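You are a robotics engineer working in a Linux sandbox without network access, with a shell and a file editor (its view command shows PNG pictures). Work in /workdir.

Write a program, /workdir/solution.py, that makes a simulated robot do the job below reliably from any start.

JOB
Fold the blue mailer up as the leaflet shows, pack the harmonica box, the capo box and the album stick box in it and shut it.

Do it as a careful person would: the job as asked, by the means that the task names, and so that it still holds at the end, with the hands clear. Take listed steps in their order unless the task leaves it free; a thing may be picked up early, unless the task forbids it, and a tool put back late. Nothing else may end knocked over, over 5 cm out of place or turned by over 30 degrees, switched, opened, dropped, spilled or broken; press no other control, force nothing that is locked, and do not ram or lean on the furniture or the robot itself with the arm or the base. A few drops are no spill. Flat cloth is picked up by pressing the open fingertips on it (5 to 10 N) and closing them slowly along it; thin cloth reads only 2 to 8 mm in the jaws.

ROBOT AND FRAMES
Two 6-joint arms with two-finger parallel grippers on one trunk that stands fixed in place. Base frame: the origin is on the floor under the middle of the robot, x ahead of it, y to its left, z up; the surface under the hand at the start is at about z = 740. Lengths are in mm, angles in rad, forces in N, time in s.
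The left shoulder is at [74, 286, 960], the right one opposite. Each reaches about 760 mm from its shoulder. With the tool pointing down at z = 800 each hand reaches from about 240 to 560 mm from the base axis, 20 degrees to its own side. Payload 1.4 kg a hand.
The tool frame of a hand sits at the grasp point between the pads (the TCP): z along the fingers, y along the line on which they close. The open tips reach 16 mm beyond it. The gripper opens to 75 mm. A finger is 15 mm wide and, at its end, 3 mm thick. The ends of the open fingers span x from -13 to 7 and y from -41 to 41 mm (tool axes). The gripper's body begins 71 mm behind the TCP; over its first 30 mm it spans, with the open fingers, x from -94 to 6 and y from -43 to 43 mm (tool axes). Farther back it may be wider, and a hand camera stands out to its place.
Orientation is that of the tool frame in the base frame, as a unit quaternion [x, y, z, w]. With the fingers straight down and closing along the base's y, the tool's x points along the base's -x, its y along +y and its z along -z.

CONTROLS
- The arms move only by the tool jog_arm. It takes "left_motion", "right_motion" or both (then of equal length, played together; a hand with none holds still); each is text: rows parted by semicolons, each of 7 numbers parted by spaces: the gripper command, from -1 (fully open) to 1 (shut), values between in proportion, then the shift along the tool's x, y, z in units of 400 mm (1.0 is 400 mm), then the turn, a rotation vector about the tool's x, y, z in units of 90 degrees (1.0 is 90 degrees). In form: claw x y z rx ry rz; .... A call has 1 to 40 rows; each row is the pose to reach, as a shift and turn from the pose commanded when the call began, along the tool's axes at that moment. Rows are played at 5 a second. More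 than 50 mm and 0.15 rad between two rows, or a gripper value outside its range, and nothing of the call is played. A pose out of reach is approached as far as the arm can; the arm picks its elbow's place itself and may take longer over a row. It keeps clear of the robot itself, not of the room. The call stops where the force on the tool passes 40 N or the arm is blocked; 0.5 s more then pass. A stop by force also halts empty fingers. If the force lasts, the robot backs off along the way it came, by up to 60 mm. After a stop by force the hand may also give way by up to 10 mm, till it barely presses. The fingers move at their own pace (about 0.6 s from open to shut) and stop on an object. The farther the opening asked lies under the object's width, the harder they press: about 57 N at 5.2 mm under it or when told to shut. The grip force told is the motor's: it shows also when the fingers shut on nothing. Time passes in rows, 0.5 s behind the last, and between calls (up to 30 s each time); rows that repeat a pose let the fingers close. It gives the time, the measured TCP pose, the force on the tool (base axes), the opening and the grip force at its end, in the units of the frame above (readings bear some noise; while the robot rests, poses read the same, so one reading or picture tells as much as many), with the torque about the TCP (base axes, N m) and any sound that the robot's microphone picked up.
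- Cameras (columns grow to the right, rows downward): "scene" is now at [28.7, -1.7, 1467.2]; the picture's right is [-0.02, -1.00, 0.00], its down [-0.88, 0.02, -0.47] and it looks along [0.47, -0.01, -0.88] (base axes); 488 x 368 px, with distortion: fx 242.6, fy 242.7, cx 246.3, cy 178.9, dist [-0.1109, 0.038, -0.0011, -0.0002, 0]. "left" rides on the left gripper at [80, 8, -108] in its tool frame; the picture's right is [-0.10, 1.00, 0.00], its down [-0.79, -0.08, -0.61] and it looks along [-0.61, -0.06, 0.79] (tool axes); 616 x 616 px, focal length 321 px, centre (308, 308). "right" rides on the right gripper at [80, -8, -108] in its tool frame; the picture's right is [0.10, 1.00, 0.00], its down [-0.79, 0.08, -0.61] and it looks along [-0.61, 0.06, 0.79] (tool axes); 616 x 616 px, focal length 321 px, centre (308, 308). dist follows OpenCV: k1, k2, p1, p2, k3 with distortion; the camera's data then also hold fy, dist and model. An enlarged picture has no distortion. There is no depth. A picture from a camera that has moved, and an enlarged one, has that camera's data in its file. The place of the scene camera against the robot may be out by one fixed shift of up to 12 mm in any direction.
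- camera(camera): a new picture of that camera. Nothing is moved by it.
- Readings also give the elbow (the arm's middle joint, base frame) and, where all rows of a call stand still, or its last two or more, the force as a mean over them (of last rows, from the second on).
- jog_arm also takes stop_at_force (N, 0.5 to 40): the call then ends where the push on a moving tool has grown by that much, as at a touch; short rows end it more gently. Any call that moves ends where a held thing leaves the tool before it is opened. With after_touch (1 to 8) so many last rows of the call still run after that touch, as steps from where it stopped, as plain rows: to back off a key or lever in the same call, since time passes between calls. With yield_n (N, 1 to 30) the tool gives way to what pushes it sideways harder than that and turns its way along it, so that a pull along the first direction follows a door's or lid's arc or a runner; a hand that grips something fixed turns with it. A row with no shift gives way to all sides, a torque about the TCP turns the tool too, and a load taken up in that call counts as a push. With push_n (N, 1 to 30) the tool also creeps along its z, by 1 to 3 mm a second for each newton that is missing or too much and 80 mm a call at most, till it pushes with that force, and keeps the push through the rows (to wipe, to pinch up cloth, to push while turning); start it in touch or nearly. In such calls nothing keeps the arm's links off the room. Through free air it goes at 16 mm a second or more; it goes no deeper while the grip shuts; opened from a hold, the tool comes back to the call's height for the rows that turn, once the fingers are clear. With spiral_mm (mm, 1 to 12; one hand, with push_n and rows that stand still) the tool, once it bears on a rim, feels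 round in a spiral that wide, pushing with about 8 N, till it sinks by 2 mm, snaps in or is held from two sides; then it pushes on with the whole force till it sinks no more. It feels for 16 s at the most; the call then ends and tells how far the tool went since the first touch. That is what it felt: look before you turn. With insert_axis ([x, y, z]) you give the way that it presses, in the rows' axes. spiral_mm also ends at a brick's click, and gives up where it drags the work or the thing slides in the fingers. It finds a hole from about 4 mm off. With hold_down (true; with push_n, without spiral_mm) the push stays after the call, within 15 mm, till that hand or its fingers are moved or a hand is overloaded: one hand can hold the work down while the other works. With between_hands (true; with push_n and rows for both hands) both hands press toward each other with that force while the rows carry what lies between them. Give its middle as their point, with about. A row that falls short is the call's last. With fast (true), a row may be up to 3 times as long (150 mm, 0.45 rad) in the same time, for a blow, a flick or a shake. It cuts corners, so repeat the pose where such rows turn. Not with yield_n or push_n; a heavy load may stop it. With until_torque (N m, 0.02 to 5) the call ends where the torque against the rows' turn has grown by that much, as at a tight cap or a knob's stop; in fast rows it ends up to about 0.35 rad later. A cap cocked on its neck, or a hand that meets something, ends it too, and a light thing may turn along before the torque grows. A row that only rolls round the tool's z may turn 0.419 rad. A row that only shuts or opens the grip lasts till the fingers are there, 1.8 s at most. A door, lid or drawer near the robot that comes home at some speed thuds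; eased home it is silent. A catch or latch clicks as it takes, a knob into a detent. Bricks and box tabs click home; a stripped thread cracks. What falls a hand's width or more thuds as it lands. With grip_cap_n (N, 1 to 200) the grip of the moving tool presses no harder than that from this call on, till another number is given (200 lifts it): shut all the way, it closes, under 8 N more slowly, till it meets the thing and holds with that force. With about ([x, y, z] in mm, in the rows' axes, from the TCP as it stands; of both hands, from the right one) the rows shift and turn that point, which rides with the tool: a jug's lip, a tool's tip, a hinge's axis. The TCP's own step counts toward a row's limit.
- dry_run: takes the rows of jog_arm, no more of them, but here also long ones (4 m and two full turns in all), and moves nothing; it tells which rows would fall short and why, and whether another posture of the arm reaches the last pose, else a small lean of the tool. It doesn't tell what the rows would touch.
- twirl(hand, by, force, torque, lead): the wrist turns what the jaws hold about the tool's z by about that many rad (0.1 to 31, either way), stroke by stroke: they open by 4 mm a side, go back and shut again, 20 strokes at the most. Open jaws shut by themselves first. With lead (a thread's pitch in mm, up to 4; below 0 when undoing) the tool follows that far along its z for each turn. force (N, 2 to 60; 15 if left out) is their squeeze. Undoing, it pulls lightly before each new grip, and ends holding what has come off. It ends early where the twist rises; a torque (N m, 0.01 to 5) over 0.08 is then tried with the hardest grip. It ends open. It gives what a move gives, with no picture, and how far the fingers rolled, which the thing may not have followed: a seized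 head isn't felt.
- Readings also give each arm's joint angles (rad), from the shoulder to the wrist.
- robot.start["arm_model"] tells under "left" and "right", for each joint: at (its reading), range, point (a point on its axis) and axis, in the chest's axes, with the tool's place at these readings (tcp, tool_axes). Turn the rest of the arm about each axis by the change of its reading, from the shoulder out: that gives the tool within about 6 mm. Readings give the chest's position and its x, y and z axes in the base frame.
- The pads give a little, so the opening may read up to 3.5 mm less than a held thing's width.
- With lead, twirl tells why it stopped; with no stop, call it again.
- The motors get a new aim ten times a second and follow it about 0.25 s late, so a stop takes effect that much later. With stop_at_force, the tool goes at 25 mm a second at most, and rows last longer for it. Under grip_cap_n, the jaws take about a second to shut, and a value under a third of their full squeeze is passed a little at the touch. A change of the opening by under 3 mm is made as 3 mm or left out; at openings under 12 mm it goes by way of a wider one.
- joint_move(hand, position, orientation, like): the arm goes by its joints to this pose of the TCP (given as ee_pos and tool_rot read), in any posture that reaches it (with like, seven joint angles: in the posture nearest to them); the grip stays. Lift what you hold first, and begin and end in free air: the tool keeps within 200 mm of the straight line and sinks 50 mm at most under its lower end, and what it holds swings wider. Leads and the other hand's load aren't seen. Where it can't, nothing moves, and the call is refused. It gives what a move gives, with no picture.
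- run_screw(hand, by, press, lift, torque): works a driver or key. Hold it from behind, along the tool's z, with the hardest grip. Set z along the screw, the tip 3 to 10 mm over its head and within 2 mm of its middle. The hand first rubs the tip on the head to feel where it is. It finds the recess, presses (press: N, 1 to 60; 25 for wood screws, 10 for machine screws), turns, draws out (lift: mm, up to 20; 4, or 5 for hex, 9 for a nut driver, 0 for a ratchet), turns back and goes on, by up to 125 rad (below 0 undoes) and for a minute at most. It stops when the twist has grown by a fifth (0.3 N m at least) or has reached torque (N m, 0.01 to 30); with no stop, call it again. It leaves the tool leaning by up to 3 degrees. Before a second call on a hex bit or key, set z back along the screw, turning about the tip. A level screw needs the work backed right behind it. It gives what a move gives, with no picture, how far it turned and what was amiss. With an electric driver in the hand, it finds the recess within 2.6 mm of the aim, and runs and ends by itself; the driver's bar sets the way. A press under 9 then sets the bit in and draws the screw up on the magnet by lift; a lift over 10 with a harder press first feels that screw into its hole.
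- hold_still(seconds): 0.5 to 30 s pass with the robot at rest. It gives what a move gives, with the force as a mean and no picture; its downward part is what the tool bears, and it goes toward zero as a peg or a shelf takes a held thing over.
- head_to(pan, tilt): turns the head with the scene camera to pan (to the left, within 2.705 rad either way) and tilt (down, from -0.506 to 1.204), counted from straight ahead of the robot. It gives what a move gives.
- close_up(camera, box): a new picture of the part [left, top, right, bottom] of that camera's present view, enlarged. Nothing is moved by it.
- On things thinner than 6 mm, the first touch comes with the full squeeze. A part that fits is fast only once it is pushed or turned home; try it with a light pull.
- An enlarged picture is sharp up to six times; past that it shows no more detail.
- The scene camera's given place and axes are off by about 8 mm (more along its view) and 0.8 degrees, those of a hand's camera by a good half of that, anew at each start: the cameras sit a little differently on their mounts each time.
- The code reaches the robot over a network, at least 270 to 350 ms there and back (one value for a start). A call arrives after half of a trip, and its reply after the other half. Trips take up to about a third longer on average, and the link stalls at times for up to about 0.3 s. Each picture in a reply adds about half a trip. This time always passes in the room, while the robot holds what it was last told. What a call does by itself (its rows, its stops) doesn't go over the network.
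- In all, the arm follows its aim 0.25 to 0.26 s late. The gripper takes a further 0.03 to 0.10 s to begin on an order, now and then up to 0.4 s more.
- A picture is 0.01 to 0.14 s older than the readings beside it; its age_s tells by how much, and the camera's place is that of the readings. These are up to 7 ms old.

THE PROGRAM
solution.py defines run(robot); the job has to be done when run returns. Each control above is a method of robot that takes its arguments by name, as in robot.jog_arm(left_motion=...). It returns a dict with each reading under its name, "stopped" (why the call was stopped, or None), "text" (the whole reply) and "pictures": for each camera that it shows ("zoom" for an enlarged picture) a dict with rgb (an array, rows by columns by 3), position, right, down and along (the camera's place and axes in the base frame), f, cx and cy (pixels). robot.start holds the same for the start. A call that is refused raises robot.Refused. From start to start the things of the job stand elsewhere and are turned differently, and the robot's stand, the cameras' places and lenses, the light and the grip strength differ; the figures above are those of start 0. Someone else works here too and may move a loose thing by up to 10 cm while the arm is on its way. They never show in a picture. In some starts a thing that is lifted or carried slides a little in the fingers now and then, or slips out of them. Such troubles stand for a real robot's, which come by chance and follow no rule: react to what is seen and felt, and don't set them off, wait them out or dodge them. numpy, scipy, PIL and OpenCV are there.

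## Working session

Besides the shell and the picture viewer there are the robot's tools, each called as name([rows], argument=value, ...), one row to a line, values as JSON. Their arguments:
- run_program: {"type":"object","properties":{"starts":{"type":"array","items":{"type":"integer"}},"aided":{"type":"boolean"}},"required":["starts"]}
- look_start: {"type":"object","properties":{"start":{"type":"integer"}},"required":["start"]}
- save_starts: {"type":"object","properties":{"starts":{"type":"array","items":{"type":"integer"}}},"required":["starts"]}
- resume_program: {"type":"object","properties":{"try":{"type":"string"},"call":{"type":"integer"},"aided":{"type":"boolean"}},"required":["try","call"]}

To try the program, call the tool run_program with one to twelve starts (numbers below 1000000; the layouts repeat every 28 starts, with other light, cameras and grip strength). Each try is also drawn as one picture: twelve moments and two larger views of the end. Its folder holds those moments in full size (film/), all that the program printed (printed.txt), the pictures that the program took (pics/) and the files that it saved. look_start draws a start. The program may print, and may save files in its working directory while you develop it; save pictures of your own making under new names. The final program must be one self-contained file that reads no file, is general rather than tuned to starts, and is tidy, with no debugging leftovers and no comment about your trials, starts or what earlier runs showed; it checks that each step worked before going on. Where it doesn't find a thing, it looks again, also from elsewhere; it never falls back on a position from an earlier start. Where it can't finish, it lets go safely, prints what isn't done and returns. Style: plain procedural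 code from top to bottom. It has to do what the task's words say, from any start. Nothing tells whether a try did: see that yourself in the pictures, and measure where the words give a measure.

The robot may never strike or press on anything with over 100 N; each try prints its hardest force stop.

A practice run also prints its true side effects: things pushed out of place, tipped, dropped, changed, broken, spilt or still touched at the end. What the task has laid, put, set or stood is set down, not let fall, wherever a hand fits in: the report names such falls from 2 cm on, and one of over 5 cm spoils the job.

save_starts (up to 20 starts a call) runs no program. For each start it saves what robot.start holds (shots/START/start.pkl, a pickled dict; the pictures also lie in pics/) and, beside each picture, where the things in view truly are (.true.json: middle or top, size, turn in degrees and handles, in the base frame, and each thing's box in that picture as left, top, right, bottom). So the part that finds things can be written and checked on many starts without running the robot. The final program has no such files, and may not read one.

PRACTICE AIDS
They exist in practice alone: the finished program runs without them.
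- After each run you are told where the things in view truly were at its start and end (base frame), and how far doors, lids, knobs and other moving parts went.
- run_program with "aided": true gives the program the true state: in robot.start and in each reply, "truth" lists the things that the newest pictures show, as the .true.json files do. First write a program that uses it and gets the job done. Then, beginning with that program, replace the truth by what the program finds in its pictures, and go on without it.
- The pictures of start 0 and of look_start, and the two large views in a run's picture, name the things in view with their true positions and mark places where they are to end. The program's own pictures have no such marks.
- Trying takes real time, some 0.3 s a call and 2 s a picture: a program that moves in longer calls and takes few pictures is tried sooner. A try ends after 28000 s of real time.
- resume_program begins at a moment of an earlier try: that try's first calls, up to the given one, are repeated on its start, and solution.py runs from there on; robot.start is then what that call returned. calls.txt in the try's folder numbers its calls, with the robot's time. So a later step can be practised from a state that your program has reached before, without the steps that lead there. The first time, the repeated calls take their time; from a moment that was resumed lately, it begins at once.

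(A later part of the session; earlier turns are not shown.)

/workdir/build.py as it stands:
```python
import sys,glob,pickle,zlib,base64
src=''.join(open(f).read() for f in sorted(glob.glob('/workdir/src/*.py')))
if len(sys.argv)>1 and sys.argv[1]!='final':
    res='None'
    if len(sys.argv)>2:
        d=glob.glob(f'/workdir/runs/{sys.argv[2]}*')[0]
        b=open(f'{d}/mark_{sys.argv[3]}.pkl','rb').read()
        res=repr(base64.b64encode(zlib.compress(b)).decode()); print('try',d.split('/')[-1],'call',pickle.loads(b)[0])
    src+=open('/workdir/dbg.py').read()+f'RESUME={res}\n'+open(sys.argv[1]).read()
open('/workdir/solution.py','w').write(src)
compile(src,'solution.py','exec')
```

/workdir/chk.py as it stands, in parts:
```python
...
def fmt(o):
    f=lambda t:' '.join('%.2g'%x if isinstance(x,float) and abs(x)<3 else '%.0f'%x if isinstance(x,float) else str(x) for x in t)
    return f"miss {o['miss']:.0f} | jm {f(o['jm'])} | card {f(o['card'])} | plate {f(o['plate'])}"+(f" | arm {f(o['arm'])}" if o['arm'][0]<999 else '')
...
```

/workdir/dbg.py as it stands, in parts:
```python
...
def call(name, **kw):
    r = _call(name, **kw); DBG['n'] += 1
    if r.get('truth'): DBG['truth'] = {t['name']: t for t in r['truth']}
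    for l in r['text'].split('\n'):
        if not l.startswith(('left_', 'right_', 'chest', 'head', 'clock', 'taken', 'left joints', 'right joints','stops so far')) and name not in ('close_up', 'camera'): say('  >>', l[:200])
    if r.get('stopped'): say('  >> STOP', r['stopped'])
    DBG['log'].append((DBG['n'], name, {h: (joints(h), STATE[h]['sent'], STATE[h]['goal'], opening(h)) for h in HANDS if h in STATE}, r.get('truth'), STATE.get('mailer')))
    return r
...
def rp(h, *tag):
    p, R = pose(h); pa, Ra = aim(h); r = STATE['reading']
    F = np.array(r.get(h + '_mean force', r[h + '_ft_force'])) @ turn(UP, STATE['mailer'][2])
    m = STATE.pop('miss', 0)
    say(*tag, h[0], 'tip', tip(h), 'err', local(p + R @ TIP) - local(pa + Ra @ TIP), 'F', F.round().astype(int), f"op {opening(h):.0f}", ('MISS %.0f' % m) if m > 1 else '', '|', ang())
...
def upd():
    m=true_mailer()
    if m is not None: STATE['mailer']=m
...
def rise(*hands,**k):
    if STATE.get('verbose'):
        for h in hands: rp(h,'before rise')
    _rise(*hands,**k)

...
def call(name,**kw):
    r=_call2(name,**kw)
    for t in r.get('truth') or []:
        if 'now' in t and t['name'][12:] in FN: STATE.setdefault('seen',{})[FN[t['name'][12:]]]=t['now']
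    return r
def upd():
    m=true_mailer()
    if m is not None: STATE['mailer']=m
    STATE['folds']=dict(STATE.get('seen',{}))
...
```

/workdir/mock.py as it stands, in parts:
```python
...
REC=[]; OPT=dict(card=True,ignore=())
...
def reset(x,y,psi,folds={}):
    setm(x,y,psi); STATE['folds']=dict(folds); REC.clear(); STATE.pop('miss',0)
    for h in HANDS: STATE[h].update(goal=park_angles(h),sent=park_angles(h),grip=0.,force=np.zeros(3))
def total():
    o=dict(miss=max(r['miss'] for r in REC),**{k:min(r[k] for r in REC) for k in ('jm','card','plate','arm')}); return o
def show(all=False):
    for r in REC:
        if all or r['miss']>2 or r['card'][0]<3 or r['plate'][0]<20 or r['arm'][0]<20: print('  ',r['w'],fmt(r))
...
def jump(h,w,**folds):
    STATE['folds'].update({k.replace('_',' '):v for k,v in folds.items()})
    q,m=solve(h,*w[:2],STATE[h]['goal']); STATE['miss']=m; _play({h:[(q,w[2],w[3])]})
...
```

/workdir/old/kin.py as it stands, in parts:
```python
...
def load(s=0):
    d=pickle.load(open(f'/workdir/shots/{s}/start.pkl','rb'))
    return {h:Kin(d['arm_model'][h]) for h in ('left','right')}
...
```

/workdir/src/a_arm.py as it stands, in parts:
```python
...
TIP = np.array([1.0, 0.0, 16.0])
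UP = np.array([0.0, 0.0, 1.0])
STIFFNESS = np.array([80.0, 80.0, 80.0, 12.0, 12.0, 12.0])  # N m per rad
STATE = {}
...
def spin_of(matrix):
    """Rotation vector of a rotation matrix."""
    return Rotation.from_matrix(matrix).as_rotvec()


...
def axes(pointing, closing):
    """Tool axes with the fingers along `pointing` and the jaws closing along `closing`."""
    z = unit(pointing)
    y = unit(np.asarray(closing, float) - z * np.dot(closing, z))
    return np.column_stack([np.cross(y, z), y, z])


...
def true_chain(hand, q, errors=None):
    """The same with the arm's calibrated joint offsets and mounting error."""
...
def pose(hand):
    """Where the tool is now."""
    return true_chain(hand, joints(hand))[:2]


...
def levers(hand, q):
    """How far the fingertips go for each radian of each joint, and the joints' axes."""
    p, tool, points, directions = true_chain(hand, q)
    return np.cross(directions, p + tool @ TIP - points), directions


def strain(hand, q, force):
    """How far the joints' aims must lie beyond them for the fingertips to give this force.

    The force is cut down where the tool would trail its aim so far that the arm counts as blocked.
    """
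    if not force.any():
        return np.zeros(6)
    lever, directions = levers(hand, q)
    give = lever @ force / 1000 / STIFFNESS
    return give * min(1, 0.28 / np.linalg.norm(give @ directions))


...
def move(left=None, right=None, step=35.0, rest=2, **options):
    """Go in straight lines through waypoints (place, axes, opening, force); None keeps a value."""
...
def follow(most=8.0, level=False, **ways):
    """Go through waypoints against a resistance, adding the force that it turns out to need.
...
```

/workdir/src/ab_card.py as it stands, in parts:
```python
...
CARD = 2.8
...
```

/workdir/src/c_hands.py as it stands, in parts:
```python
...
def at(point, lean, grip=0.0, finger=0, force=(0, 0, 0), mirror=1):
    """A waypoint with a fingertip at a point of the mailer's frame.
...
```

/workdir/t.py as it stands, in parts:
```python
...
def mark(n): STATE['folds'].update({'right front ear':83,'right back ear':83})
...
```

```bash
cd /workdir && cat $(ls -d runs/* | tail -1)/out.txt
```

```text
[267] loose r tip [98.1 -8.5 32.8] err [-0.9 -0.5  4.8] F [ 3 -3  2] op 14  | bw=79 fw=81 rbe=90 rfe=90 riw=122 row=90 rwt=49
[268] pitched r tip [100.3  -1.9  32.3] err [  1.3 -16.9   8.3] F [ 0 -3  4] op 14  | bw=80 fw=81 rbe=90 rfe=90 riw=122 row=90 rwt=50
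[269] 18 2 r tip [100.5   5.7  21.5] err [ 1.5 -9.3  3.5] F [ 2 -4  8] op 14  | bw=81 fw=81 rbe=90 rfe=90 riw=122 row=90 rwt=53
[270] 14 4 r tip [100.8   6.9  17.5] err [ 1.8 -8.   3.5] F [ 2 -4 10] op 14  | bw=81 fw=81 rbe=90 rfe=90 riw=121 row=90 rwt=54
[271] 12 8 r tip [101.5   6.1  15.8] err [ 2.5 -8.9  3.8] F [ 2 -3 15] op 13  | bw=81 fw=81 rbe=90 rfe=90 riw=121 row=90 rwt=55
[272]   >> stopped in row 4 (right hand): the held thing left the tool; the commanded pose is now the measured one
[272]   >> STOP stopped in row 4 (right hand): the held thing left the tool; the commanded pose is now the measured one
[273] 11 14 r tip [101.2   6.9  17.4] err [0. 0. 0.] F [ 0 -1  2] op 13  | bw=81 fw=82 rbe=90 rfe=90 riw=120 row=90 rwt=56
[274] 11 20 r tip [102.5   4.8  14.2] err [  3.5 -10.2   3.2] F [ 3 -5 22] op 13  | bw=82 fw=82 rbe=90 rfe=90 riw=118 row=90 rwt=58
[275] 11 26 r tip [102.5   4.8  14.2] err [  3.5 -10.2   3.2] F [ 3 -5 23] op 13  | bw=82 fw=82 rbe=90 rfe=90 riw=117 row=90 rwt=60
[277] shut r tip [103.7   4.4  13.7] err [  4.7 -10.6   2.7] F [ 5 -7 24] op 9  | bw=82 fw=82 rbe=90 rfe=90 riw=118 row=90 rwt=62
[278] open r tip [96.1  6.9 17.3] err [ 0.6 -8.1 -0.7] F [ 1 -1 -1] op 20  | bw=81 fw=82 rbe=90 rfe=90 riw=113 row=90 rwt=57 | off [0 2 1] tilt 0
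[279] open r tip [93.6 11.3 24.2] err [-2.9 -3.7  0.2] F [-2  1 -1] op 45  | bw=80 fw=82 rbe=89 rfe=89 riw=107 row=89 rwt=47 | off [0 2 1] tilt 0
[281] away r tip [190.7  -5.6 114.1] err [1.7 2.4 4.1] F [-1  2  0] op 60  | bw=78 fw=82 rfe=86 riw=74 row=53 rwt=34 | off [0 2 1] tilt 0
```

```bash
cd /workdir && ls runs/007_start0/pics | head -40; ls runs/037_start0/pics; grep -i -h "click\|sound\|thud" runs/*/out.txt runs/*/calls.txt | sort | uniq -c | head
```

```text
000_left.json
000_left.png
000_right.json
000_right.png
000_scene.json
000_scene.png
003_scene.json
003_scene.png
004_zoom.json
004_zoom.png
007_right.json
007_right.png
009_right.json
009_right.png
012_right.json
012_right.png
015_right.json
015_right.png
018_right.json
018_right.png
021_right.json
021_right.png
023_right.json
023_right.png
026_right.json
026_right.png
032_left.json
032_left.png
035_left.json
035_left.png
037_left.json
037_left.png
040_left.json
040_left.png
043_left.json
043_left.png
045_left.json
045_left.png
048_left.json
048_left.png
329_zoom.json
329_zoom.png
336_zoom.json
336_zoom.png
```

View /workdir/runs/007_start0/pics/021_right.png

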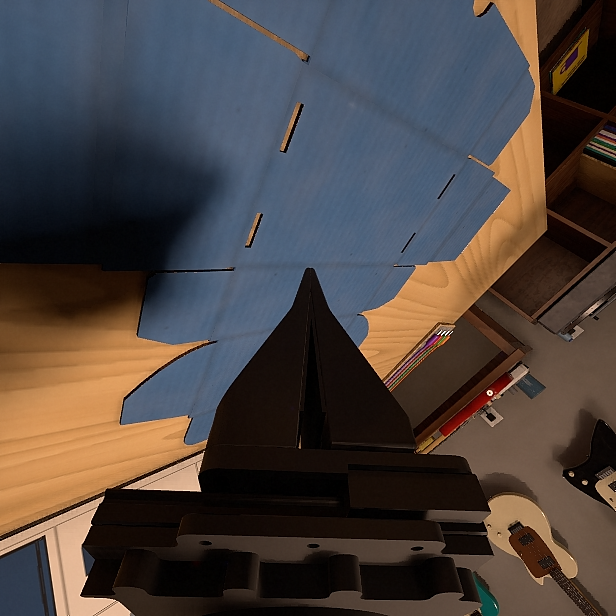

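View /workdir/runs/037_start0/pics/336_zoom.png

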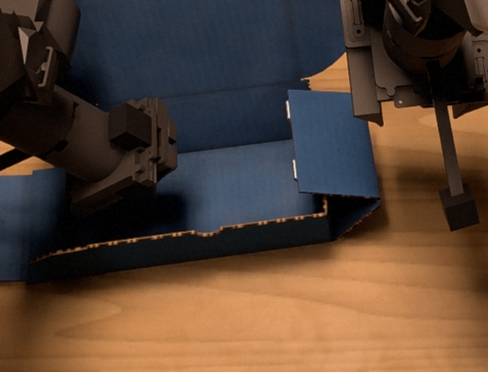

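```bash
cd /workdir && cat > e.py <<'E'
def experiment():
    m=1; h='right'; k='r'; upd()
    V=(k+'ow',k+'wt',k+'iw',k+'fe',k+'be','fw','bw')
    S=lambda u,z,T,p,g,F=(0,0,0),v=-8: at((u,v,z),(-90,-T,p),g,-1,F,m)
    move(**{h:[S(225,90,40,25,70),S(215,55,50,25,75)]}); rp(h,'outside')
    for u,F in ((170,0),(150,1),(130,1.5),(116,2),(108,2)):
        move(**{h:S(u,55,45,25,75,(-F,0,0))},step=12); rp(h,u)
    STATE['verbose']=V
    follow(4,**{h:[S(107,z,T,25,g,(-1.5,0,-1)) for z,T,g in ((55,36,75),(52,30,72),(48,24,66),(38,24,60),(30,24,56))]})
    STATE['verbose']=0
    for g,T in ((46,21),(36,16)):
        move(**{h:S(105.5,28,T,25,g)},rest=3,step=3); rp(h,g)
    mark('half')
    rise('left',height=110); rp('left','up')
    L=lambda v,z,F=0: at((-30,v,z),(180,0,30),force=(0,F,0))
    move(left=[L(-95,110),L(-90,55),L(-70,55),L(-62,55,3)]); rp('left','front')
    follow(5,left=[L(-61,55,3)]*2); rp('left','front')
    for g,T in ((27,11),(19,6),(13,2)):
        move(**{h:S(105.5,28,T,25,g)},rest=3,step=3); rp(h,g)
    move(**{h:[S(106.5,24,0,38,14,v=15),S(106.5,14,0,38,14,(0,0,-5),v=15)]},step=5); rp(h,'pitched')
    for F in (15,25,32):
        move(**{h:S(106.5,11,0,38,14,(0,0,-F),v=15)},step=5,rest=8); rp(h,F)
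    call('hold_still',seconds=10); rp(h,'wait')
    move(**{h:(None,None,0.0)},rest=8,grip_cap_n=20); rp(h,'shut')
    move(**{h:(None,None,0.0)},rest=8,grip_cap_n=200); rp(h,'shut')
E
python3 build.py e.py 036 side
```

```text
try 036_start0 call 270
```

resume_program(try="036_start0", call=270, aided=true)

```text
start 0: the program ran to its end; ended at 649 s after 28 calls; force stops 0; side effects: band mailer right side is still touched; band mailer right inner is still touched; band mailer front is still touched; band mailer right roll is still touched; picture: runs/038_start0/film.png
truly, at the start (base frame, mm): blue mailer middle [405.0, 129.0, 741.0], turned -77.0 degrees; harmonica box middle [435.0, -346.0, 756.0], turned 162.0 degrees; blue mailer inside top [409.0, 130.0, 743.0], turned -77.0 degrees; capo box middle [457.0, -277.0, 756.0], turned 162.0 degrees; album stick box middle [479.0, -209.0, 756.0], turned 162.0 degrees; blue mailer front wall middle [312.0, 107.0, 741.0], turned to 0.0 degrees (shut 90.0, open 0.0); blue mailer right front ear middle [342.0, -15.0, 741.0], turned to -0.0 degrees (shut 90.0, open 0.0); order board middle [457.0, -277.0, 744.0], turned 162.0 degrees; blue mailer right inner wall middle [455.0, -84.0, 741.0], turned to 0.0 degrees (shut 90.0, open 0.0); blue mailer right wall top middle [446.0, -46.0, 741.0], turned to 0.0 degrees (shut 90.0, open 0.0); blue mailer left front ear middle [284.0, 231.0, 741.0], turned to -0.0 degrees (shut 90.0, open 0.0); blue mailer right outer wall middle [437.0, -7.0, 741.0], turned to -0.0 degrees (shut 90.0, open 0.0); blue mailer left outer wall middle [373.0, 265.0, 741.0], turned to -0.0 degrees (shut 90.0, open 0.0); blue mailer back wall middle [498.0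, 151.0, 741.0], turned to -0.0 degrees (shut 90.0, open 0.0); blue mailer right back ear middle [525.0, 28.0, 741.0], turned to 0.0 degrees (shut 90.0, open 0.0); blue mailer left wall top middle [364.0, 304.0, 741.0], turned to 0.0 degrees (shut 90.0, open 0.0)
truly, at the end (base frame, mm): blue mailer middle [453.0, 175.0, 741.0], turned -83.0 degrees; blue mailer inside top [457.0, 175.0, 743.0], turned -83.0 degrees; album stick box middle [479.0, -209.0, 756.0], turned 162.0 degrees; blue mailer right outer wall middle [465.0, 72.0, 778.0], turned to 90.3 degrees (shut 90.0, open 0.0); blue mailer right front ear middle [430.0, 71.0, 779.0], turned to 89.9 degrees (shut 90.0, open 0.0); blue mailer right inner wall middle [465.0, 79.0, 782.0], turned to 116.8 degrees (shut 90.0, open 0.0); blue mailer front wall middle [391.0, 167.0, 778.0], turned to 85.2 degrees (shut 90.0, open 0.0); blue mailer right wall top middle [465.0, 76.0, 816.0], turned to 63.0 degrees (shut 90.0, open 0.0); blue mailer right back ear middle [502.0, 80.0, 780.0], turned to 89.9 degrees (shut 90.0, open 0.0); blue mailer left front ear middle [376.0, 293.0, 776.0], turned to -0.7 degrees (shut 90.0, open 0.0); blue mailer back wall middle [516.0, 182.0, 778.0], turned to 82.2 degrees (shut 90.0, open 0.0); blue mailer right lid wing middle [545.0, 66.0, 870.0], turned to -1.2 degrees (shut 90.0, open 0.0); blue mailer left outer wall middle [436.0, 314.0, 742.0], turned to 0.1 degrees (shut 90.0, open 0.0); blue mailer lid middle [530.0, 184.0, 871.0], turned to -0.5 degrees (shut 90.0, open 0.0); blue mailer left back ear middle [501.0, 308.0, 776.0], turned to -0.7 degrees (shut 90.0, open 0.0); blue mailer left lid wing middle [506.0, 300.0, 872.0], turned to 20.0 degrees (shut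 90.0, open 0.0)
truly, parts that move: blue mailer front wall turns from 90 (shut) to 0 (open) degrees: 0 at the start, 0 to 91.2 on the way, 85.2 at the end; blue mailer right front ear turns from 90 (shut) to 0 (open) degrees: -0 at the start, -0 to 90 on the way, 89.9 at the end; blue mailer right inner wall turns from 90 (shut) to 0 (open) degrees: 0 at the start, 0 to 124.3 on the way, 116.8 at the end; blue mailer right wall top turns from 90 (shut) to 0 (open) degrees: 0 at the start, 0 to 63 on the way, 63 at the end; blue mailer left front ear turns from 90 (shut) to 0 (open) degrees: -0 at the start, -0.7 to -0 on the way, -0.7 at the end; blue mailer right outer wall turns from 90 (shut) to 0 (open) degrees: -0 at the start, -0 to 90.4 on the way, 90.3 at the end; blue mailer left outer wall turns from 90 (shut) to 0 (open) degrees: -0 at the start, -0 to 0.5 on the way, 0.1 at the end; blue mailer back wall turns from 90 (shut) to 0 (open) degrees: -0 at the start, -0 to 82.2 on the way, 82.2 at the end
```

```bash
cd /workdir && cat $(ls -d runs/* | tail -1)/out.txt
```

```text
[272] outside r tip [191.8 -13.7  74.7] err [ 1.6 -5.7 -9.8] F [0 0 0] op 75  | bw=77 fw=81 liw=17 llw=20 rbe=84 rfe=86 riw=58 row=41 rwt=22
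[273] 170 r tip [142.8  -7.7  80.9] err [ 0.   0.3 -1.4] F [ 1 -2  1] op 75  | bw=77 fw=81 liw=17 llw=20 rbe=84 rfe=86 riw=63 row=46 rwt=24
[274] 150 r tip [123.1  -8.6  84.3] err [ 0.3 -0.6  2. ] F [ 3 -3  3] op 75  | bw=77 fw=81 liw=17 llw=20 rbe=84 rfe=86 riw=66 row=52 rwt=25
[275] 130 r tip [97.5 -8.6 84.9] err [-5.3 -0.6  2.7] F [ 2 -2  3] op 75  | bw=77 fw=81 liw=17 llw=20 rbe=85 rfe=86 riw=66 row=74 rwt=25
[276] 116 r tip [85.7 -8.1 84.5] err [-3.1 -0.1  2.3] F [ 2 -1  1] op 75  | bw=77 fw=81 llw=20 rbe=88 rfe=88 riw=66 row=84 rwt=25
[277] 108 r tip [78.4 -8.2 84.7] err [-2.4 -0.2  2.5] F [ 3 -2  1] op 75  | bw=77 fw=81 llw=20 rbe=91 rfe=90 riw=66 row=90 rwt=25
[278]     r tip [76 -7 76] lack [ 0 -1  2] ff [-1.5  0.  -1. ] op 75 bw=77 fw=81 rbe=89 rfe=89 riw=66 row=89 rwt=25
[279]     r tip [75 -7 70] lack [ 0 -1  1] ff [-1.2 -0.4 -0.5] op 72 bw=77 fw=81 rbe=89 rfe=89 riw=66 row=89 rwt=25
[280]     r tip [76 -7 62] lack [ 0 -1 -1] ff [-1.  -0.6 -0.3] op 66 bw=77 fw=81 rbe=89 rfe=90 riw=70 row=90 rwt=26
[281]     r tip [80 -9 50] lack [-1  1  1] ff [-1.  -0.7 -0.3] op 60 bw=77 fw=81 rbe=89 rfe=89 riw=82 row=89 rwt=31
[282]     r tip [ 81 -10  40] lack [-1  2  2] ff [-1.1 -0.5 -0.3] op 56 bw=77 fw=81 rbe=89 rfe=89 riw=92 row=87 rwt=34
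[283] 46 r tip [84.8 -9.  36.4] err [ 1.7 -1.  -0.2] F [ 2 -3  1] op 46  | bw=77 fw=81 liw=17 llw=20 rbe=89 rfe=89 riw=99 row=88 rwt=37
[284] 36 r tip [88.5 -9.2 32.9] err [ 1.2 -1.2 -0.3] F [ 2 -3  1] op 36  | bw=77 fw=81 liw=17 llw=20 rbe=89 rfe=89 riw=108 row=89 rwt=39
[284] MARK half
[285] up l tip [-61.9   2.5 116.1] err [0.1 7.5 3.3] F [ 0 -1 -1] op 0  | bw=77 fw=81 llw=20 rbe=89 rfe=89 riw=108 row=89 rwt=39
[286] front l tip [-30.2 -49.3  58.1] err [-0.2 12.7  3.1] F [-1 -2  0] op 0  | bw=77 fw=91 llw=20 rbe=89 rfe=90 riw=108 row=89 rwt=39 | off [ 3 11 -5] tilt 0
[288] front l tip [-29.1 -49.   58. ] err [ 0.9 12.   3. ] F [-1 -1  0] op 0  | bw=77 fw=91 llw=20 rbe=89 rfe=90 riw=108 row=89 rwt=39 | off [ 3 12 -5] tilt 0
[289] 27 r tip [87.9 -3.4 34.7] err [-3.3  4.6  4. ] F [ 2 -1  1] op 28  | bw=78 fw=89 llw=20 rbe=89 rfe=90 riw=114 row=90 rwt=42 | off [-1 15 -5] tilt 0
[290] 19 r tip [92.8 -2.5 32.1] err [-2.3  5.5  3. ] F [ 2 -2  0] op 21  | bw=78 fw=88 llw=20 rbe=90 rfe=90 riw=118 row=90 rwt=46 | off [-1 16 -5] tilt 0
[291] 13 r tip [94.9 -0.7 32.8] err [-3.1  7.3  4.5] F [ 2 -2  0] op 14  | bw=79 fw=90 llw=20 rbe=90 rfe=90 riw=123 row=90 rwt=48 | off [-1 15 -3] tilt 0
[292] pitched r tip [97.3 16.  28.8] err [-1.3  1.  14.8] F [ 3 -5 13] op 12  | bw=80 fw=87 llw=20 rbe=90 rfe=90 riw=123 row=90 rwt=51 | off [-4 24  1] tilt 0
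[293] 15 r tip [100.4  15.8  13.1] err [1.9 0.8 2.1] F [ 2 -2 21] op 13  | bw=81 fw=86 llw=20 rbe=90 rfe=90 riw=122 row=90 rwt=54 | off [-3 23  1] tilt 0
[294] 25 r tip [100.7  15.4  12.1] err [2.2 0.4 1.1] F [ 1 -2 20] op 13  | bw=81 fw=86 llw=20 rbe=90 rfe=90 riw=121 row=90 rwt=55 | off [-3 23  1] tilt 0
[295] 32 r tip [101.  15.  12.] err [2.5 0.  1. ] F [ 1 -2 20] op 13  | bw=82 fw=86 llw=20 rbe=90 rfe=90 riw=119 row=90 rwt=57 | off [-3 23  1] tilt 0
[296] wait r tip [101.2  14.4  10.7] err [ 2.7 -0.6 -0.3] F [ 1 -2 20] op 13  | bw=82 fw=86 llw=20 rbe=90 rfe=90 riw=116 row=90 rwt=61 | off [-3 23  1] tilt 0
[297] shut r tip [102.2  14.4  11. ] err [ 3.7 -0.5  0. ] F [ 2 -2 22] op 9  | bw=82 fw=85 llw=20 rbe=90 rfe=90 riw=117 row=90 rwt=63 | off [-3 23  1] tilt 0
[298] shut r tip [101.9  14.8  11.2] err [ 3.4 -0.2  0.2] F [ 2 -2 21] op 9  | bw=82 fw=85 llw=20 rbe=90 rfe=90 riw=117 row=90 rwt=63 | off [-3 23  1] tilt 0
```

```bash
cd /workdir && cat > e.py <<'E'
def experiment():
    m=1; h='right'; k='r'; upd()
    S=lambda u,z,T,p,g,F=(0,0,0),v=-8: at((u,v,z),(-90,-T,p),g,-1,F,m)
    for g,T in ((27,11),(19,6),(13,2)):
        move(**{h:S(105.5,28,T,25,g)},rest=3,step=3)
    move(**{h:[S(106.5,24,0,38,14,v=15),S(106.5,14,0,38,14,(0,0,-5),v=15)]},step=5); rp(h,'pitched')
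    move(**{h:S(106.5,11,0,38,14,(0,0,-20),v=15)},step=5,rest=4); rp(h,'palm')
    rise('left',height=110); upd()
    B=lambda u,v,z,F=0: at((u,v,z),(-90,58,0),force=(0,-F,0))
    move(left=[at((-130,-10,120),(-130,20,20)),B(-200,20,80),B(-200,95,60),B(-160,92,52),B(-88,88,52)]); rp('left','behind')
    STATE['verbose']=('fw','bw','rwt','riw'); STATE['vh']='left'
    follow(6,left=[B(-88,v,52,F) for v,F in ((76,1),(70,2),(66,3),(65,3),(65,3))]); STATE['verbose']=0
    move(**{h:(None,None,0.0)},rest=8,grip_cap_n=14); rp(h,'shut')
    mark('backin')
    move(left=[B(-88,88,52),B(-200,92,60),B(-200,20,90)]); rp('left','off'); upd()
    L=lambda v,z,F=0: at((30,v,z),(180,0,30),force=(0,F,0))
    move(left=[at((-130,-60,120),(-150,20,20)),L(-95,100),L(-90,60),L(-70,60),L(-64,60,3)]); rp('left','front')
    STATE['verbose']=('fw','bw','rwt','riw')
    follow(8,left=[L(-62,60,4)]*3); STATE['verbose']=0
    move(**{h:(None,None,0.0)},rest=8,grip_cap_n=200); rp(h,'shut')
    call('hold_still',seconds=5); rp(h,'wait')
E
cat > t.py <<'E'
from mock import *
import mock
exec(open('e.py').read())
reset(430,170,7,{'back':82,'front':82,'left wing':20,'left inner':17,'right inner':120,'right top':58,'right outer':90,'right front ear':90,'right back ear':90})
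jump('left',at((-62,-5,CARD),(180,0,30))); jump('right',at((105.5,-8,28),(-90,-16,25),36,-1)); REC.clear()
OPT['ignore']=('right front ear','right back ear','right inner','right outer','right top','back','front')
experiment(); show(True); print(fmt(total()))
E
python3 t.py
```

```text
   experiment:5 miss 0 | jm 1.1 4 | card 19 body right inner | plate 107 cam | arm 72 body body
   experiment:5 miss 0 | jm 1 4 | card 18 body right top | plate 107 cam | arm 69 body body
   experiment:5 miss 0 | jm 0.95 4 | card 17 body right top | plate 106 cam | arm 66 body body
   experiment:6 miss 0 | jm 1 4 | card -1.1 body right top | plate 106 cam | arm 64 body body
   experiment:7 miss 0 | jm 1.1 5 | card -1.4 body right top | plate 99 cam* | arm 63 body* j5
   experiment:8 miss 0 | jm 0.69 6 | card 12 body left front ear | plate 162 j5 | arm 50 body j5
   experiment:10 miss 12 | jm 0.04 4 | card 6 body flap | plate 137 cam | arm 55 body j5
   follow:272 miss 0 | jm 0.4 4 | card -0.067 fing left back ear | plate 201 elb* | arm 156 tip body
   follow:272 miss 0 | jm 0.42 4 | card -1.3 fing left back ear | plate 195 cam* | arm 154 tip body
   follow:272 miss 0 | jm 0.44 4 | card -1.2 fing left wing | plate 189 cam* | arm 153 tip body
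   follow:272 miss 0 | jm 0.44 4 | card -1.3 body left wing | plate 188 cam* | arm 153 tip body
   follow:272 miss 0 | jm 0.44 4 | card -1.3 body left wing | plate 188 cam* | arm 153 tip body
   experiment:13 miss 0 | jm 1.1 5 | card -0.33 body right inner | plate 99 cam* | arm 153 tip body
   experiment:15 miss 11 | jm 0.04 4 | card 12 fing left back ear | plate 137 cam | arm 160 tip body
   experiment:17 miss 0 | jm 0.079 4 | card 23 fing left wing | plate 123 body | arm -26 body j5
   follow:272 miss 0 | jm 0.92 3 | card 42 cam left front ear | plate 146 j5 | arm -24 body j5
   follow:272 miss 0 | jm 0.92 3 | card 42 cam left front ear | plate 146 j5 | arm -24 body j5
   follow:272 miss 0 | jm 0.92 3 | card 42 cam left front ear | plate 146 j5 | arm -24 body j5
   experiment:20 miss 0 | jm 1.1 5 | card -0.33 body right inner | plate 99 cam* | arm -24 body j5
miss 12 | jm 0.04 4 | card -1.4 body right top | plate 99 cam* | arm -26 body j5
```

```bash
cd /workdir && sed -i 's/at((30,v,z),(180,0,30),force/at((-45,v,z),(180,0,30),force/' e.py && python3 t.py | tail -7 && python3 build.py e.py 038 half
```

```text
   experiment:15 miss 11 | jm 0.04 4 | card 12 fing left back ear | plate 137 cam | arm 160 tip body
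   experiment:17 miss 0 | jm 0.079 4 | card 23 fing left wing | plate 114 body | arm 35 body j5
   follow:272 miss 0 | jm 0.79 6 | card 35 fing left front ear | plate 138 j5 | arm 39 body j5
   follow:272 miss 0 | jm 0.79 6 | card 35 fing left front ear | plate 138 j5 | arm 39 body j5
   follow:272 miss 0 | jm 0.79 6 | card 35 fing left front ear | plate 138 j5 | arm 39 body j5
   experiment:20 miss 0 | jm 1.1 5 | card -0.33 body right inner | plate 99 cam* | arm 39 body j5
miss 12 | jm 0.04 4 | card -1.4 body right top | plate 99 cam* | arm 35 body j5
try 038_start0 call 284
```

resume_program(try="038_start0", call=284, aided=true)

```text
start 0: the program ran to its end; ended at 659 s after 22 calls; force stops 0; side effects: band mailer right side is still touched; band mailer right inner is still touched; band mailer front is still touched; band mailer right roll is still touched; picture: runs/039_start0/film.png
truly, at the start (base frame, mm): blue mailer middle [405.0, 129.0, 741.0], turned -77.0 degrees; harmonica box middle [435.0, -346.0, 756.0], turned 162.0 degrees; blue mailer inside top [409.0, 130.0, 743.0], turned -77.0 degrees; capo box middle [457.0, -277.0, 756.0], turned 162.0 degrees; album stick box middle [479.0, -209.0, 756.0], turned 162.0 degrees; blue mailer front wall middle [312.0, 107.0, 741.0], turned to 0.0 degrees (shut 90.0, open 0.0); blue mailer right front ear middle [342.0, -15.0, 741.0], turned to -0.0 degrees (shut 90.0, open 0.0); order board middle [457.0, -277.0, 744.0], turned 162.0 degrees; blue mailer right inner wall middle [455.0, -84.0, 741.0], turned to 0.0 degrees (shut 90.0, open 0.0); blue mailer right wall top middle [446.0, -46.0, 741.0], turned to 0.0 degrees (shut 90.0, open 0.0); blue mailer left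 front ear middle [284.0, 231.0, 741.0], turned to -0.0 degrees (shut 90.0, open 0.0); blue mailer right outer wall middle [437.0, -7.0, 741.0], turned to -0.0 degrees (shut 90.0, open 0.0); blue mailer left outer wall middle [373.0, 265.0, 741.0], turned to -0.0 degrees (shut 90.0, open 0.0); blue mailer back wall middle [498.0, 151.0, 741.0], turned to -0.0 degrees (shut 90.0, open 0.0); blue mailer right back ear middle [525.0, 28.0, 741.0], turned to 0.0 degrees (shut 90.0, open 0.0); blue mailer left wall top middle [364.0, 304.0, 741.0], turned to 0.0 degrees (shut 90.0, open 0.0)
truly, at the end (base frame, mm): blue mailer middle [442.0, 170.0, 743.0], turned -85.0 degrees; blue mailer inside top [446.0, 170.0, 745.0], turned -85.0 degrees; blue mailer right outer wall middle [450.0, 67.0, 780.0], turned to 90.3 degrees (shut 90.0, open 0.0); blue mailer right inner wall middle [450.0, 73.0, 784.0], turned to 120.2 degrees (shut 90.0, open 0.0); blue mailer right front ear middle [412.0, 67.0, 781.0], turned to 89.9 degrees (shut 90.0, open 0.0); blue mailer right wall top middle [449.0, 70.0, 818.0], turned to 59.5 degrees (shut 90.0, open 0.0); blue mailer right back ear middle [487.0, 73.0, 783.0], turned to 89.9 degrees (shut 90.0, open 0.0); blue mailer front wall middle [378.0, 164.0, 778.0], turned to 82.0 degrees (shut 90.0, open 0.0); blue mailer left front ear middle [367.0, 290.0, 777.0], turned to -0.7 degrees (shut 90.0, open 0.0); blue mailer back wall middle [505.0, 175.0, 781.0], turned to 81.9 degrees (shut 90.0, open 0.0); blue mailer right lid wing middle [528.0, 57.0, 874.0], turned to -1.2 degrees (shut 90.0, open 0.0); blue mailer left outer wall middle [431.0, 309.0, 743.0], turned to 0.2 degrees (shut 90.0, open 0.0); blue mailer left back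 ear middle [495.0, 301.0, 779.0], turned to 0.3 degrees (shut 90.0, open 0.0); blue mailer lid middle [518.0, 176.0, 874.0], turned to -0.9 degrees (shut 90.0, open 0.0); blue mailer left wall top middle [427.0, 349.0, 743.0], turned to -1.1 degrees (shut 90.0, open 0.0); blue mailer left lid wing middle [499.0, 293.0, 875.0], turned to 20.0 degrees (shut 90.0, open 0.0)
truly, parts that move: blue mailer front wall turns from 90 (shut) to 0 (open) degrees: 0 at the start, 0 to 82 on the way, 82 at the end; blue mailer right front ear turns from 90 (shut) to 0 (open) degrees: -0 at the start, -0 to 90 on the way, 89.9 at the end; blue mailer right inner wall turns from 90 (shut) to 0 (open) degrees: 0 at the start, 0 to 122.6 on the way, 120.2 at the end; blue mailer right wall top turns from 90 (shut) to 0 (open) degrees: 0 at the start, 0 to 60 on the way, 59.5 at the end; blue mailer left front ear turns from 90 (shut) to 0 (open) degrees: -0 at the start, -0.7 to -0 on the way, -0.7 at the end; blue mailer right outer wall turns from 90 (shut) to 0 (open) degrees: -0 at the start, -0 to 90.3 on the way, 90.3 at the end; blue mailer left outer wall turns from 90 (shut) to 0 (open) degrees: -0 at the start, -0 to 0.2 on the way, 0.2 at the end; blue mailer back wall turns from 90 (shut) to 0 (open) degrees: -0 at the start, -0 to 81.9 on the way, 81.9 at the end
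```

```bash
cd /workdir && cat $(ls -d runs/* | tail -1)/out.txt
```

```text
[289] pitched r tip [100.7   3.2  16.7] err [  2.2 -11.7   2.7] F [ 2 -6 12] op 15  | bw=80 fw=81 rbe=90 rfe=90 riw=123 row=90 rwt=51
[290] palm r tip [101.8   2.4  14.4] err [  3.3 -12.6   3.4] F [ 1 -4 24] op 14  | bw=81 fw=81 rbe=90 rfe=90 riw=121 row=90 rwt=53
[291]   >> stopped in row 7 (right hand): the held thing left the tool; the commanded pose is now the measured one
[291]   >> STOP stopped in row 7 (right hand): the held thing left the tool; the commanded pose is now the measured one
[293] behind l tip [-86.5  85.4  48.4] err [ 1.5 -2.6 -3.6] F [-1  3  0] op 0 MISS 11 | bw=82 fw=82 llw=20 rbe=90 rfe=90 riw=120 row=90 rwt=55
[294]     l tip [-87  71  47] lack [-1  5  5] ff [-0. -1.  0.] op 0 bw=82 fw=82 riw=120 rwt=55 | off [ 0 -3  2] tilt 0
[295]     l tip [-88  64  49] lack [0 6 3] ff [-0.3 -1.3  0.7] op 0 bw=82 fw=82 riw=120 rwt=56 | off [-1 -6  3] tilt 0
[296]     l tip [-88  61  50] lack [0 5 2] ff [-0.4 -1.5  1. ] op 0 bw=82 fw=82 riw=120 rwt=56 | off [-1 -7  4] tilt 0
[297]     l tip [-88  61  49] lack [0 4 3] ff [-0.2 -0.6  1.1] op 0 bw=82 fw=82 riw=120 rwt=56 | off [-1 -7  4] tilt 0
[298]     l tip [-88  61  51] lack [0 4 1] ff [-0.2 -0.   1.4] op 0 bw=82 fw=82 riw=120 rwt=56 | off [-1 -7  4] tilt 0
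[299] shut r tip [99.8  0.5 17.4] err [  1.2 -11.8   6.4] F [ 0 -1  1] op 10  | bw=82 fw=82 llw=20 rbe=90 rfe=90 riw=120 row=90 rwt=60 | off [-2 -7  3] tilt 0
[299] MARK backin
[300] off l tip [-198.8   17.3   89.9] err [ 1.1 -2.7  0. ] F [-1  2 -1] op 0 MISS 10 | fw=82 liw=17 llw=20 rbe=90 rfe=90 riw=120 row=90 rwt=60 | off [-3 -5  2] tilt 0
[301] front l tip [-45.6 -60.5  59. ] err [-0.6  3.5 -1. ] F [-1 -3  0] op 0  | bw=82 fw=82 rbe=90 rfe=90 riw=120 row=90 rwt=60 | off [ 5 11 -4] tilt 1
[302]     l tip [-46 -57  60] lack [ 1 -5  0] ff [-0.  4.  0.] op 0 bw=82 fw=82 riw=120 rwt=60 | off [ 4 15 -4] tilt 1
[303]     l tip [-46 -57  60] lack [ 1 -5  0] ff [0.2 3.5 0.3] op 0 bw=82 fw=82 riw=120 rwt=59 | off [ 4 15 -4] tilt 1
[304]     l tip [-45 -58  60] lack [ 0 -4  0] ff [0.3 3.  0.7] op 0 bw=82 fw=82 riw=120 rwt=59 | off [ 4 15 -4] tilt 1
[305] shut r tip [105.2   8.6  19.4] err [ 3.4 -4.9  8.4] F [0 2 0] op 8  | bw=82 fw=82 rbe=90 rfe=90 riw=120 row=90 rwt=59 | off [ 4 15 -4] tilt 1
[306] wait r tip [104.9   8.9  19.6] err [ 3.1 -4.5  8.6] F [0 2 1] op 8  | bw=82 fw=82 rbe=90 rfe=90 riw=120 row=90 rwt=60 | off [ 4 15 -4] tilt 1
```

```bash
cd /workdir
python3 - <<'E'
s=open('src/a_arm.py').read()
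s=s.replace('''    """How far the fingertips go for each radian of each joint, and the joints' axes."""
    p, tool, points, directions = true_chain(hand, q)
    return np.cross(directions, p + tool @ TIP - points), directions''','''    """How far the point that presses goes for each radian of each joint, and the joints' axes."""
    p, tool, points, directions = true_chain(hand, q)
    return np.cross(directions, p + tool @ STATE[hand].get("presses with", TIP) - points), directions''')
s=s.replace('UP = np.array([0.0, 0.0, 1.0])','PALM = np.array([6.0, 0.0, -71.0])\nUP = np.array([0.0, 0.0, 1.0])')
open('src/a_arm.py','w').write(s)
E
cat > e.py <<'E'
def experiment():
    m=1; h='right'; k='r'; upd()
    S=lambda u,z,T,p,g,F=(0,0,0),v=-8: at((u,v,z),(-90,-T,p),g,-1,F,m)
    for g,T in ((27,11),(19,6),(15,2)):
        move(**{h:S(106,28,T,25,g)},rest=3,step=3)
    move(**{h:[S(107,24,0,38,15,v=15),S(107,14,0,38,15,(0,0,-5),v=15)]},step=5); rp(h,'pitched')
    STATE[h]['presses with']=PALM
    for F in (15,24,30,34,37):
        for _ in range(2):
            if move(**{h:S(107,12,0,38,15,(0,0,-F),v=15)},step=5,rest=10): break
        rp(h,F,'lag',np.linalg.norm(spin_of(pose(h)[1].T@true_chain(h,STATE[h]['sent'])[1]))*100)
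    for _ in range(3): call('hold_still',seconds=6); rp(h,'wait')
    mark('pressed')
    move(**{h:(None,None,0.0)},rest=8,grip_cap_n=12); rp(h,'shut')
    move(**{h:(None,None,0.0)},rest=8,grip_cap_n=200); rp(h,'shut')
E
python3 build.py e.py 038 half
```

```text
try 038_start0 call 284
```

resume_program(try="038_start0", call=284, aided=true)

```text
start 0: the program ran to its end; ended at 663 s after 18 calls; force stops 0; side effects: band mailer right side is still touched; band mailer right inner is still touched; band mailer right roll is still touched; picture: runs/040_start0/film.png
truly, at the start (base frame, mm): blue mailer middle [405.0, 129.0, 741.0], turned -77.0 degrees; harmonica box middle [435.0, -346.0, 756.0], turned 162.0 degrees; blue mailer inside top [409.0, 130.0, 743.0], turned -77.0 degrees; capo box middle [457.0, -277.0, 756.0], turned 162.0 degrees; album stick box middle [479.0, -209.0, 756.0], turned 162.0 degrees; blue mailer front wall middle [312.0, 107.0, 741.0], turned to 0.0 degrees (shut 90.0, open 0.0); blue mailer right front ear middle [342.0, -15.0, 741.0], turned to -0.0 degrees (shut 90.0, open 0.0); order board middle [457.0, -277.0, 744.0], turned 162.0 degrees; blue mailer right inner wall middle [455.0, -84.0, 741.0], turned to 0.0 degrees (shut 90.0, open 0.0); blue mailer right wall top middle [446.0, -46.0, 741.0], turned to 0.0 degrees (shut 90.0, open 0.0); blue mailer left front ear middle [284.0, 231.0, 741.0], turned to -0.0 degrees (shut 90.0, open 0.0); blue mailer right outer wall middle [437.0, -7.0, 741.0], turned to -0.0 degrees (shut 90.0, open 0.0); blue mailer left outer wall middle [373.0, 265.0, 741.0], turned to -0.0 degrees (shut 90.0, open 0.0); blue mailer back wall middle [498.0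, 151.0, 741.0], turned to -0.0 degrees (shut 90.0, open 0.0); blue mailer right back ear middle [525.0, 28.0, 741.0], turned to 0.0 degrees (shut 90.0, open 0.0); blue mailer left wall top middle [364.0, 304.0, 741.0], turned to 0.0 degrees (shut 90.0, open 0.0)
truly, at the end (base frame, mm): blue mailer middle [448.0, 174.0, 741.0], turned -82.0 degrees; blue mailer inside top [452.0, 174.0, 743.0], turned -82.0 degrees; album stick box middle [479.0, -209.0, 756.0], turned 162.0 degrees; blue mailer right outer wall middle [462.0, 71.0, 778.0], turned to 90.3 degrees (shut 90.0, open 0.0); blue mailer right inner wall middle [461.0, 78.0, 781.0], turned to 113.7 degrees (shut 90.0, open 0.0); blue mailer right front ear middle [424.0, 70.0, 780.0], turned to 90.0 degrees (shut 90.0, open 0.0); blue mailer right wall top middle [461.0, 75.0, 816.0], turned to 66.2 degrees (shut 90.0, open 0.0); blue mailer right back ear middle [498.0, 79.0, 780.0], turned to 90.0 degrees (shut 90.0, open 0.0); blue mailer left front ear middle [368.0, 290.0, 776.0], turned to -0.7 degrees (shut 90.0, open 0.0); blue mailer left outer wall middle [429.0, 312.0, 742.0], turned to 0.1 degrees (shut 90.0, open 0.0); blue mailer front wall middle [385.0, 165.0, 777.0], turned to 82.4 degrees (shut 90.0, open 0.0); blue mailer left back ear middle [494.0, 307.0, 776.0], turned to -0.7 degrees (shut 90.0, open 0.0); blue mailer back wall middle [511.0, 182.0, 778.0], turned to 82.4 degrees (shut 90.0, open 0.0); blue mailer left wall top middle [424.0, 352.0, 742.0], turned to -1.0 degrees (shut 90.0, open 0.0); blue mailer right lid wing middle [541.0, 66.0, 870.0], turned to -1.2 degrees (shut 90.0, open 0.0); blue mailer left inner wall middle [419.0, 389.0, 752.0], turned to 17.2 degrees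 (shut 90.0, open 0.0)
truly, parts that move: blue mailer front wall turns from 90 (shut) to 0 (open) degrees: 0 at the start, 0 to 82.4 on the way, 82.4 at the end; blue mailer right front ear turns from 90 (shut) to 0 (open) degrees: -0 at the start, -0 to 90 on the way, 90 at the end; blue mailer right inner wall turns from 90 (shut) to 0 (open) degrees: 0 at the start, 0 to 122.9 on the way, 113.7 at the end; blue mailer right wall top turns from 90 (shut) to 0 (open) degrees: 0 at the start, 0 to 66.5 on the way, 66.2 at the end; blue mailer left front ear turns from 90 (shut) to 0 (open) degrees: -0 at the start, -0.7 to -0 on the way, -0.7 at the end; blue mailer right outer wall turns from 90 (shut) to 0 (open) degrees: -0 at the start, -0 to 90.3 on the way, 90.3 at the end; blue mailer left outer wall turns from 90 (shut) to 0 (open) degrees: -0 at the start, -0 to 0.1 on the way, 0.1 at the end; blue mailer back wall turns from 90 (shut) to 0 (open) degrees: -0 at the start, -0 to 82.4 on the way, 82.4 at the end
```

```bash
cd /workdir && cat $(ls -d runs/* | tail -1)/out.txt
```

```text
[288]   >> stopped in row 3 (right hand): the held thing left the tool; the commanded pose is now the measured one
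[288]   >> STOP stopped in row 3 (right hand): the held thing left the tool; the commanded pose is now the measured one
[290] pitched r tip [98.5 15.5 20.4] err [-0.   0.6  6.4] F [ 1 -2  9] op 16  | bw=80 fw=81 liw=17 rbe=90 rfe=90 riw=122 row=90 rwt=51 | off [-1 17  2] tilt 0
[291] 15 lag 23.3 r tip [100.1  15.2  16. ] err [1.6 0.2 4. ] F [ 1 -3 20] op 15  | bw=81 fw=81 liw=17 rbe=90 rfe=90 riw=120 row=90 rwt=53 | off [-1 17  2] tilt 0
[292]   >> stopped in row 2 (right hand): the held thing left the tool; the commanded pose is now the measured one
[292]   >> STOP stopped in row 2 (right hand): the held thing left the tool; the commanded pose is now the measured one
[294] 24 lag 28.5 r tip [101.5  14.1  13.2] err [ 3.  -0.9  1.2] F [ 1 -5 24] op 15  | bw=82 fw=82 liw=17 rbe=90 rfe=90 riw=116 row=90 rwt=59 | off [-1 17  2] tilt 0
[295] 30 lag 28.5 r tip [101.5  14.1  13.2] err [ 3.  -0.9  1.2] F [ 1 -5 23] op 15  | bw=82 fw=82 liw=17 rbe=90 rfe=90 riw=115 row=90 rwt=60 | off [-1 17  2] tilt 0
[296] 34 lag 28.4 r tip [101.5  14.1  13.1] err [ 3.  -0.9  1.1] F [ 1 -4 23] op 15  | bw=82 fw=82 liw=17 rbe=90 rfe=90 riw=114 row=90 rwt=60 | off [-1 17  2] tilt 0
[297] 37 lag 28.4 r tip [101.5  14.1  13.1] err [ 3.  -0.9  1.1] F [ 1 -4 24] op 15  | bw=82 fw=82 liw=17 rbe=90 rfe=90 riw=114 row=90 rwt=61 | off [-1 17  2] tilt 0
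[298] wait r tip [101.5  14.1  13.1] err [ 3.  -0.9  1.1] F [ 1 -4 23] op 15  | bw=82 fw=82 liw=17 rbe=90 rfe=90 riw=113 row=90 rwt=62 | off [-1 17  2] tilt 0
[299] wait r tip [101.5  14.1  13.1] err [ 3.  -0.9  1.1] F [ 1 -4 23] op 15  | bw=82 fw=82 liw=17 rbe=90 rfe=90 riw=112 row=90 rwt=63 | off [-1 17  2] tilt 0
[300] wait r tip [101.5  14.1  13.1] err [ 3.  -0.9  1.1] F [ 1 -4 23] op 15  | bw=82 fw=82 liw=17 rbe=90 rfe=90 riw=111 row=90 rwt=64 | off [-1 18  2] tilt 0
[300] MARK pressed
[301] shut r tip [104.   13.5  12.4] err [ 5.5 -1.5  0.4] F [ 2 -4 24] op 9  | bw=82 fw=82 liw=17 rbe=90 rfe=90 riw=113 row=90 rwt=66 | off [-1 18  2] tilt 0
[302] shut r tip [103.6  13.4  11.4] err [ 5.1 -1.6 -0.6] F [ 5 -7 24] op 9  | bw=82 fw=82 liw=17 rbe=90 rfe=90 riw=114 row=90 rwt=66 | off [-2 18  2] tilt 0
```

```bash
cd /workdir && python3 - <<'E'
import pickle,glob
def dump(run,keys):
    L,V=pickle.load(open(glob.glob(f'runs/{run}*/log.pkl')[0],'rb'))
    out=[];last=None
    for n,name,a,tr,m in L:
        T={t['name'][12:]:t.get('now') for t in tr or []}
        row=tuple(T.get(k) for k in keys)
        if row!=last and any(x is not None and abs(x)>1.5 for x in row): out.append(f"{n}:"+'/'.join('-' if x is None else '%.1f'%x for x in row))
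        last=row
    print(run,keys,' '.join(out))
dump('035',['right outer wall','right wall top','right inner wall'])
dump('024',['back wall','lid','left lid wing'])
dump('034',['back wall','right back ear'])
dump('034',['front wall','right front ear'])
E
```

```text
035 ['right outer wall', 'right wall top', 'right inner wall'] 240:0.0/1.1/22.0 253:0.0/1.1/22.0 260:5.7/2.5/25.0 261:12.9/5.9/32.2 262:25.4/7.1/34.8 263:38.4/7.8/36.6 264:50.7/8.4/38.3 265:65.1/8.4/38.3 266:77.5/8.3/37.8 267:89.6/8.2/37.5 268:89.7/8.2/37.3 269:90.1/8.1/37.0 271:49.5/1.4/22.4 272:64.5/1.5/22.6 273:77.5/1.8/22.8 274:87.1/2.7/24.7 275:90.4/5.9/31.1 276:92.3/7.6/34.6 277:94.0/10.5/41.4 278:95.9/14.0/50.8 279:95.0/14.9/79.4 280:92.9/12.9/100.0 281:92.6/12.8/101.3 282:91.7/11.6/111.4 283:90.0/12.0/119.2 284:89.9/21.9/115.4 285:89.9/26.6/114.4 286:90.0/28.4/113.9 287:90.0/29.6/113.9 288:89.9/30.4/112.3 290:90.1/31.2/114.2 291:90.1/31.6/114.1 292:89.9/31.6/112.8 293:53.7/14.9/66.1
024 ['back wall', 'lid', 'left lid wing'] 101:-/0.0/16.4 102:-0.0/-/16.4 106:-0.0/-/16.5 111:-0.0/0.0/16.5 112:2.2/0.2/30.1 113:8.5/3.7/35.0 115:20.2/7.9/42.2 116:36.3/7.1/44.1 117:45.3/6.8/45.3 118:45.3/6.7/45.3 119:16.0/-/20.2 120:13.5/-1.0/43.4 121:31.0/0.7/56.5 122:56.1/4.4/50.7 124:77.9/4.8/38.0 125:99.4/4.9/27.7 126:103.8/7.0/27.7 128:47.7/-/27.5 129:47.7/0.7/27.5 130:-/-/27.5
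034 ['back wall', 'right back ear'] 194:72.3/- 196:72.3/-0.7 203:72.3/1.1 207:72.4/8.9 208:74.3/25.9 209:75.2/50.0 210:75.1/52.0 211:75.0/61.7 212:74.2/74.9 213:73.9/91.2 214:73.8/104.6 215:72.8/122.0 216:67.6/130.4 217:66.6/131.6 218:66.6/132.9 220:66.6/78.5
034 ['front wall', 'right front ear'] 194:84.1/-0.7 225:86.5/10.6 226:87.0/27.5 227:87.0/48.0 228:87.0/50.1 229:86.9/60.7 230:85.4/75.1 231:84.2/90.5 232:81.8/108.8 233:78.9/122.3 234:78.0/136.3 235:77.9/136.5 236:77.9/137.3 238:77.9/81.3
```

```bash
cd /workdir
sed -i 's/return give \* min(1, 0.28 \/ np/return give * min(1, STATE.get("cap", 0.28) \/ np/' src/a_arm.py
cat > e.py <<'E'
def experiment():
    m=1; h='right'; k='r'
    S=lambda u,z,T,p,g,F=(0,0,0),v=-8: at((u,v,z),(-90,-T,p),g,-1,F,m)
    move(**{h:S(107,12,0,38,11,(0,0,-37),v=15)},rest=8); rp(h,'11')
    for cap in (0.31,0.335,0.36,0.39):
        STATE['cap']=cap
        ok=move(**{h:S(107,12,0,38,11,(0,0,-37),v=15)},rest=8); rp(h,cap*100,'lag',np.linalg.norm(spin_of(pose(h)[1].T@true_chain(h,STATE[h]['sent'])[1]))*100)
        if not ok: break
        for _ in range(2): call('hold_still',seconds=10); rp(h,'wait')
E
python3 build.py e.py 040 pressed
```

```text
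try 040_start0 call 300
```

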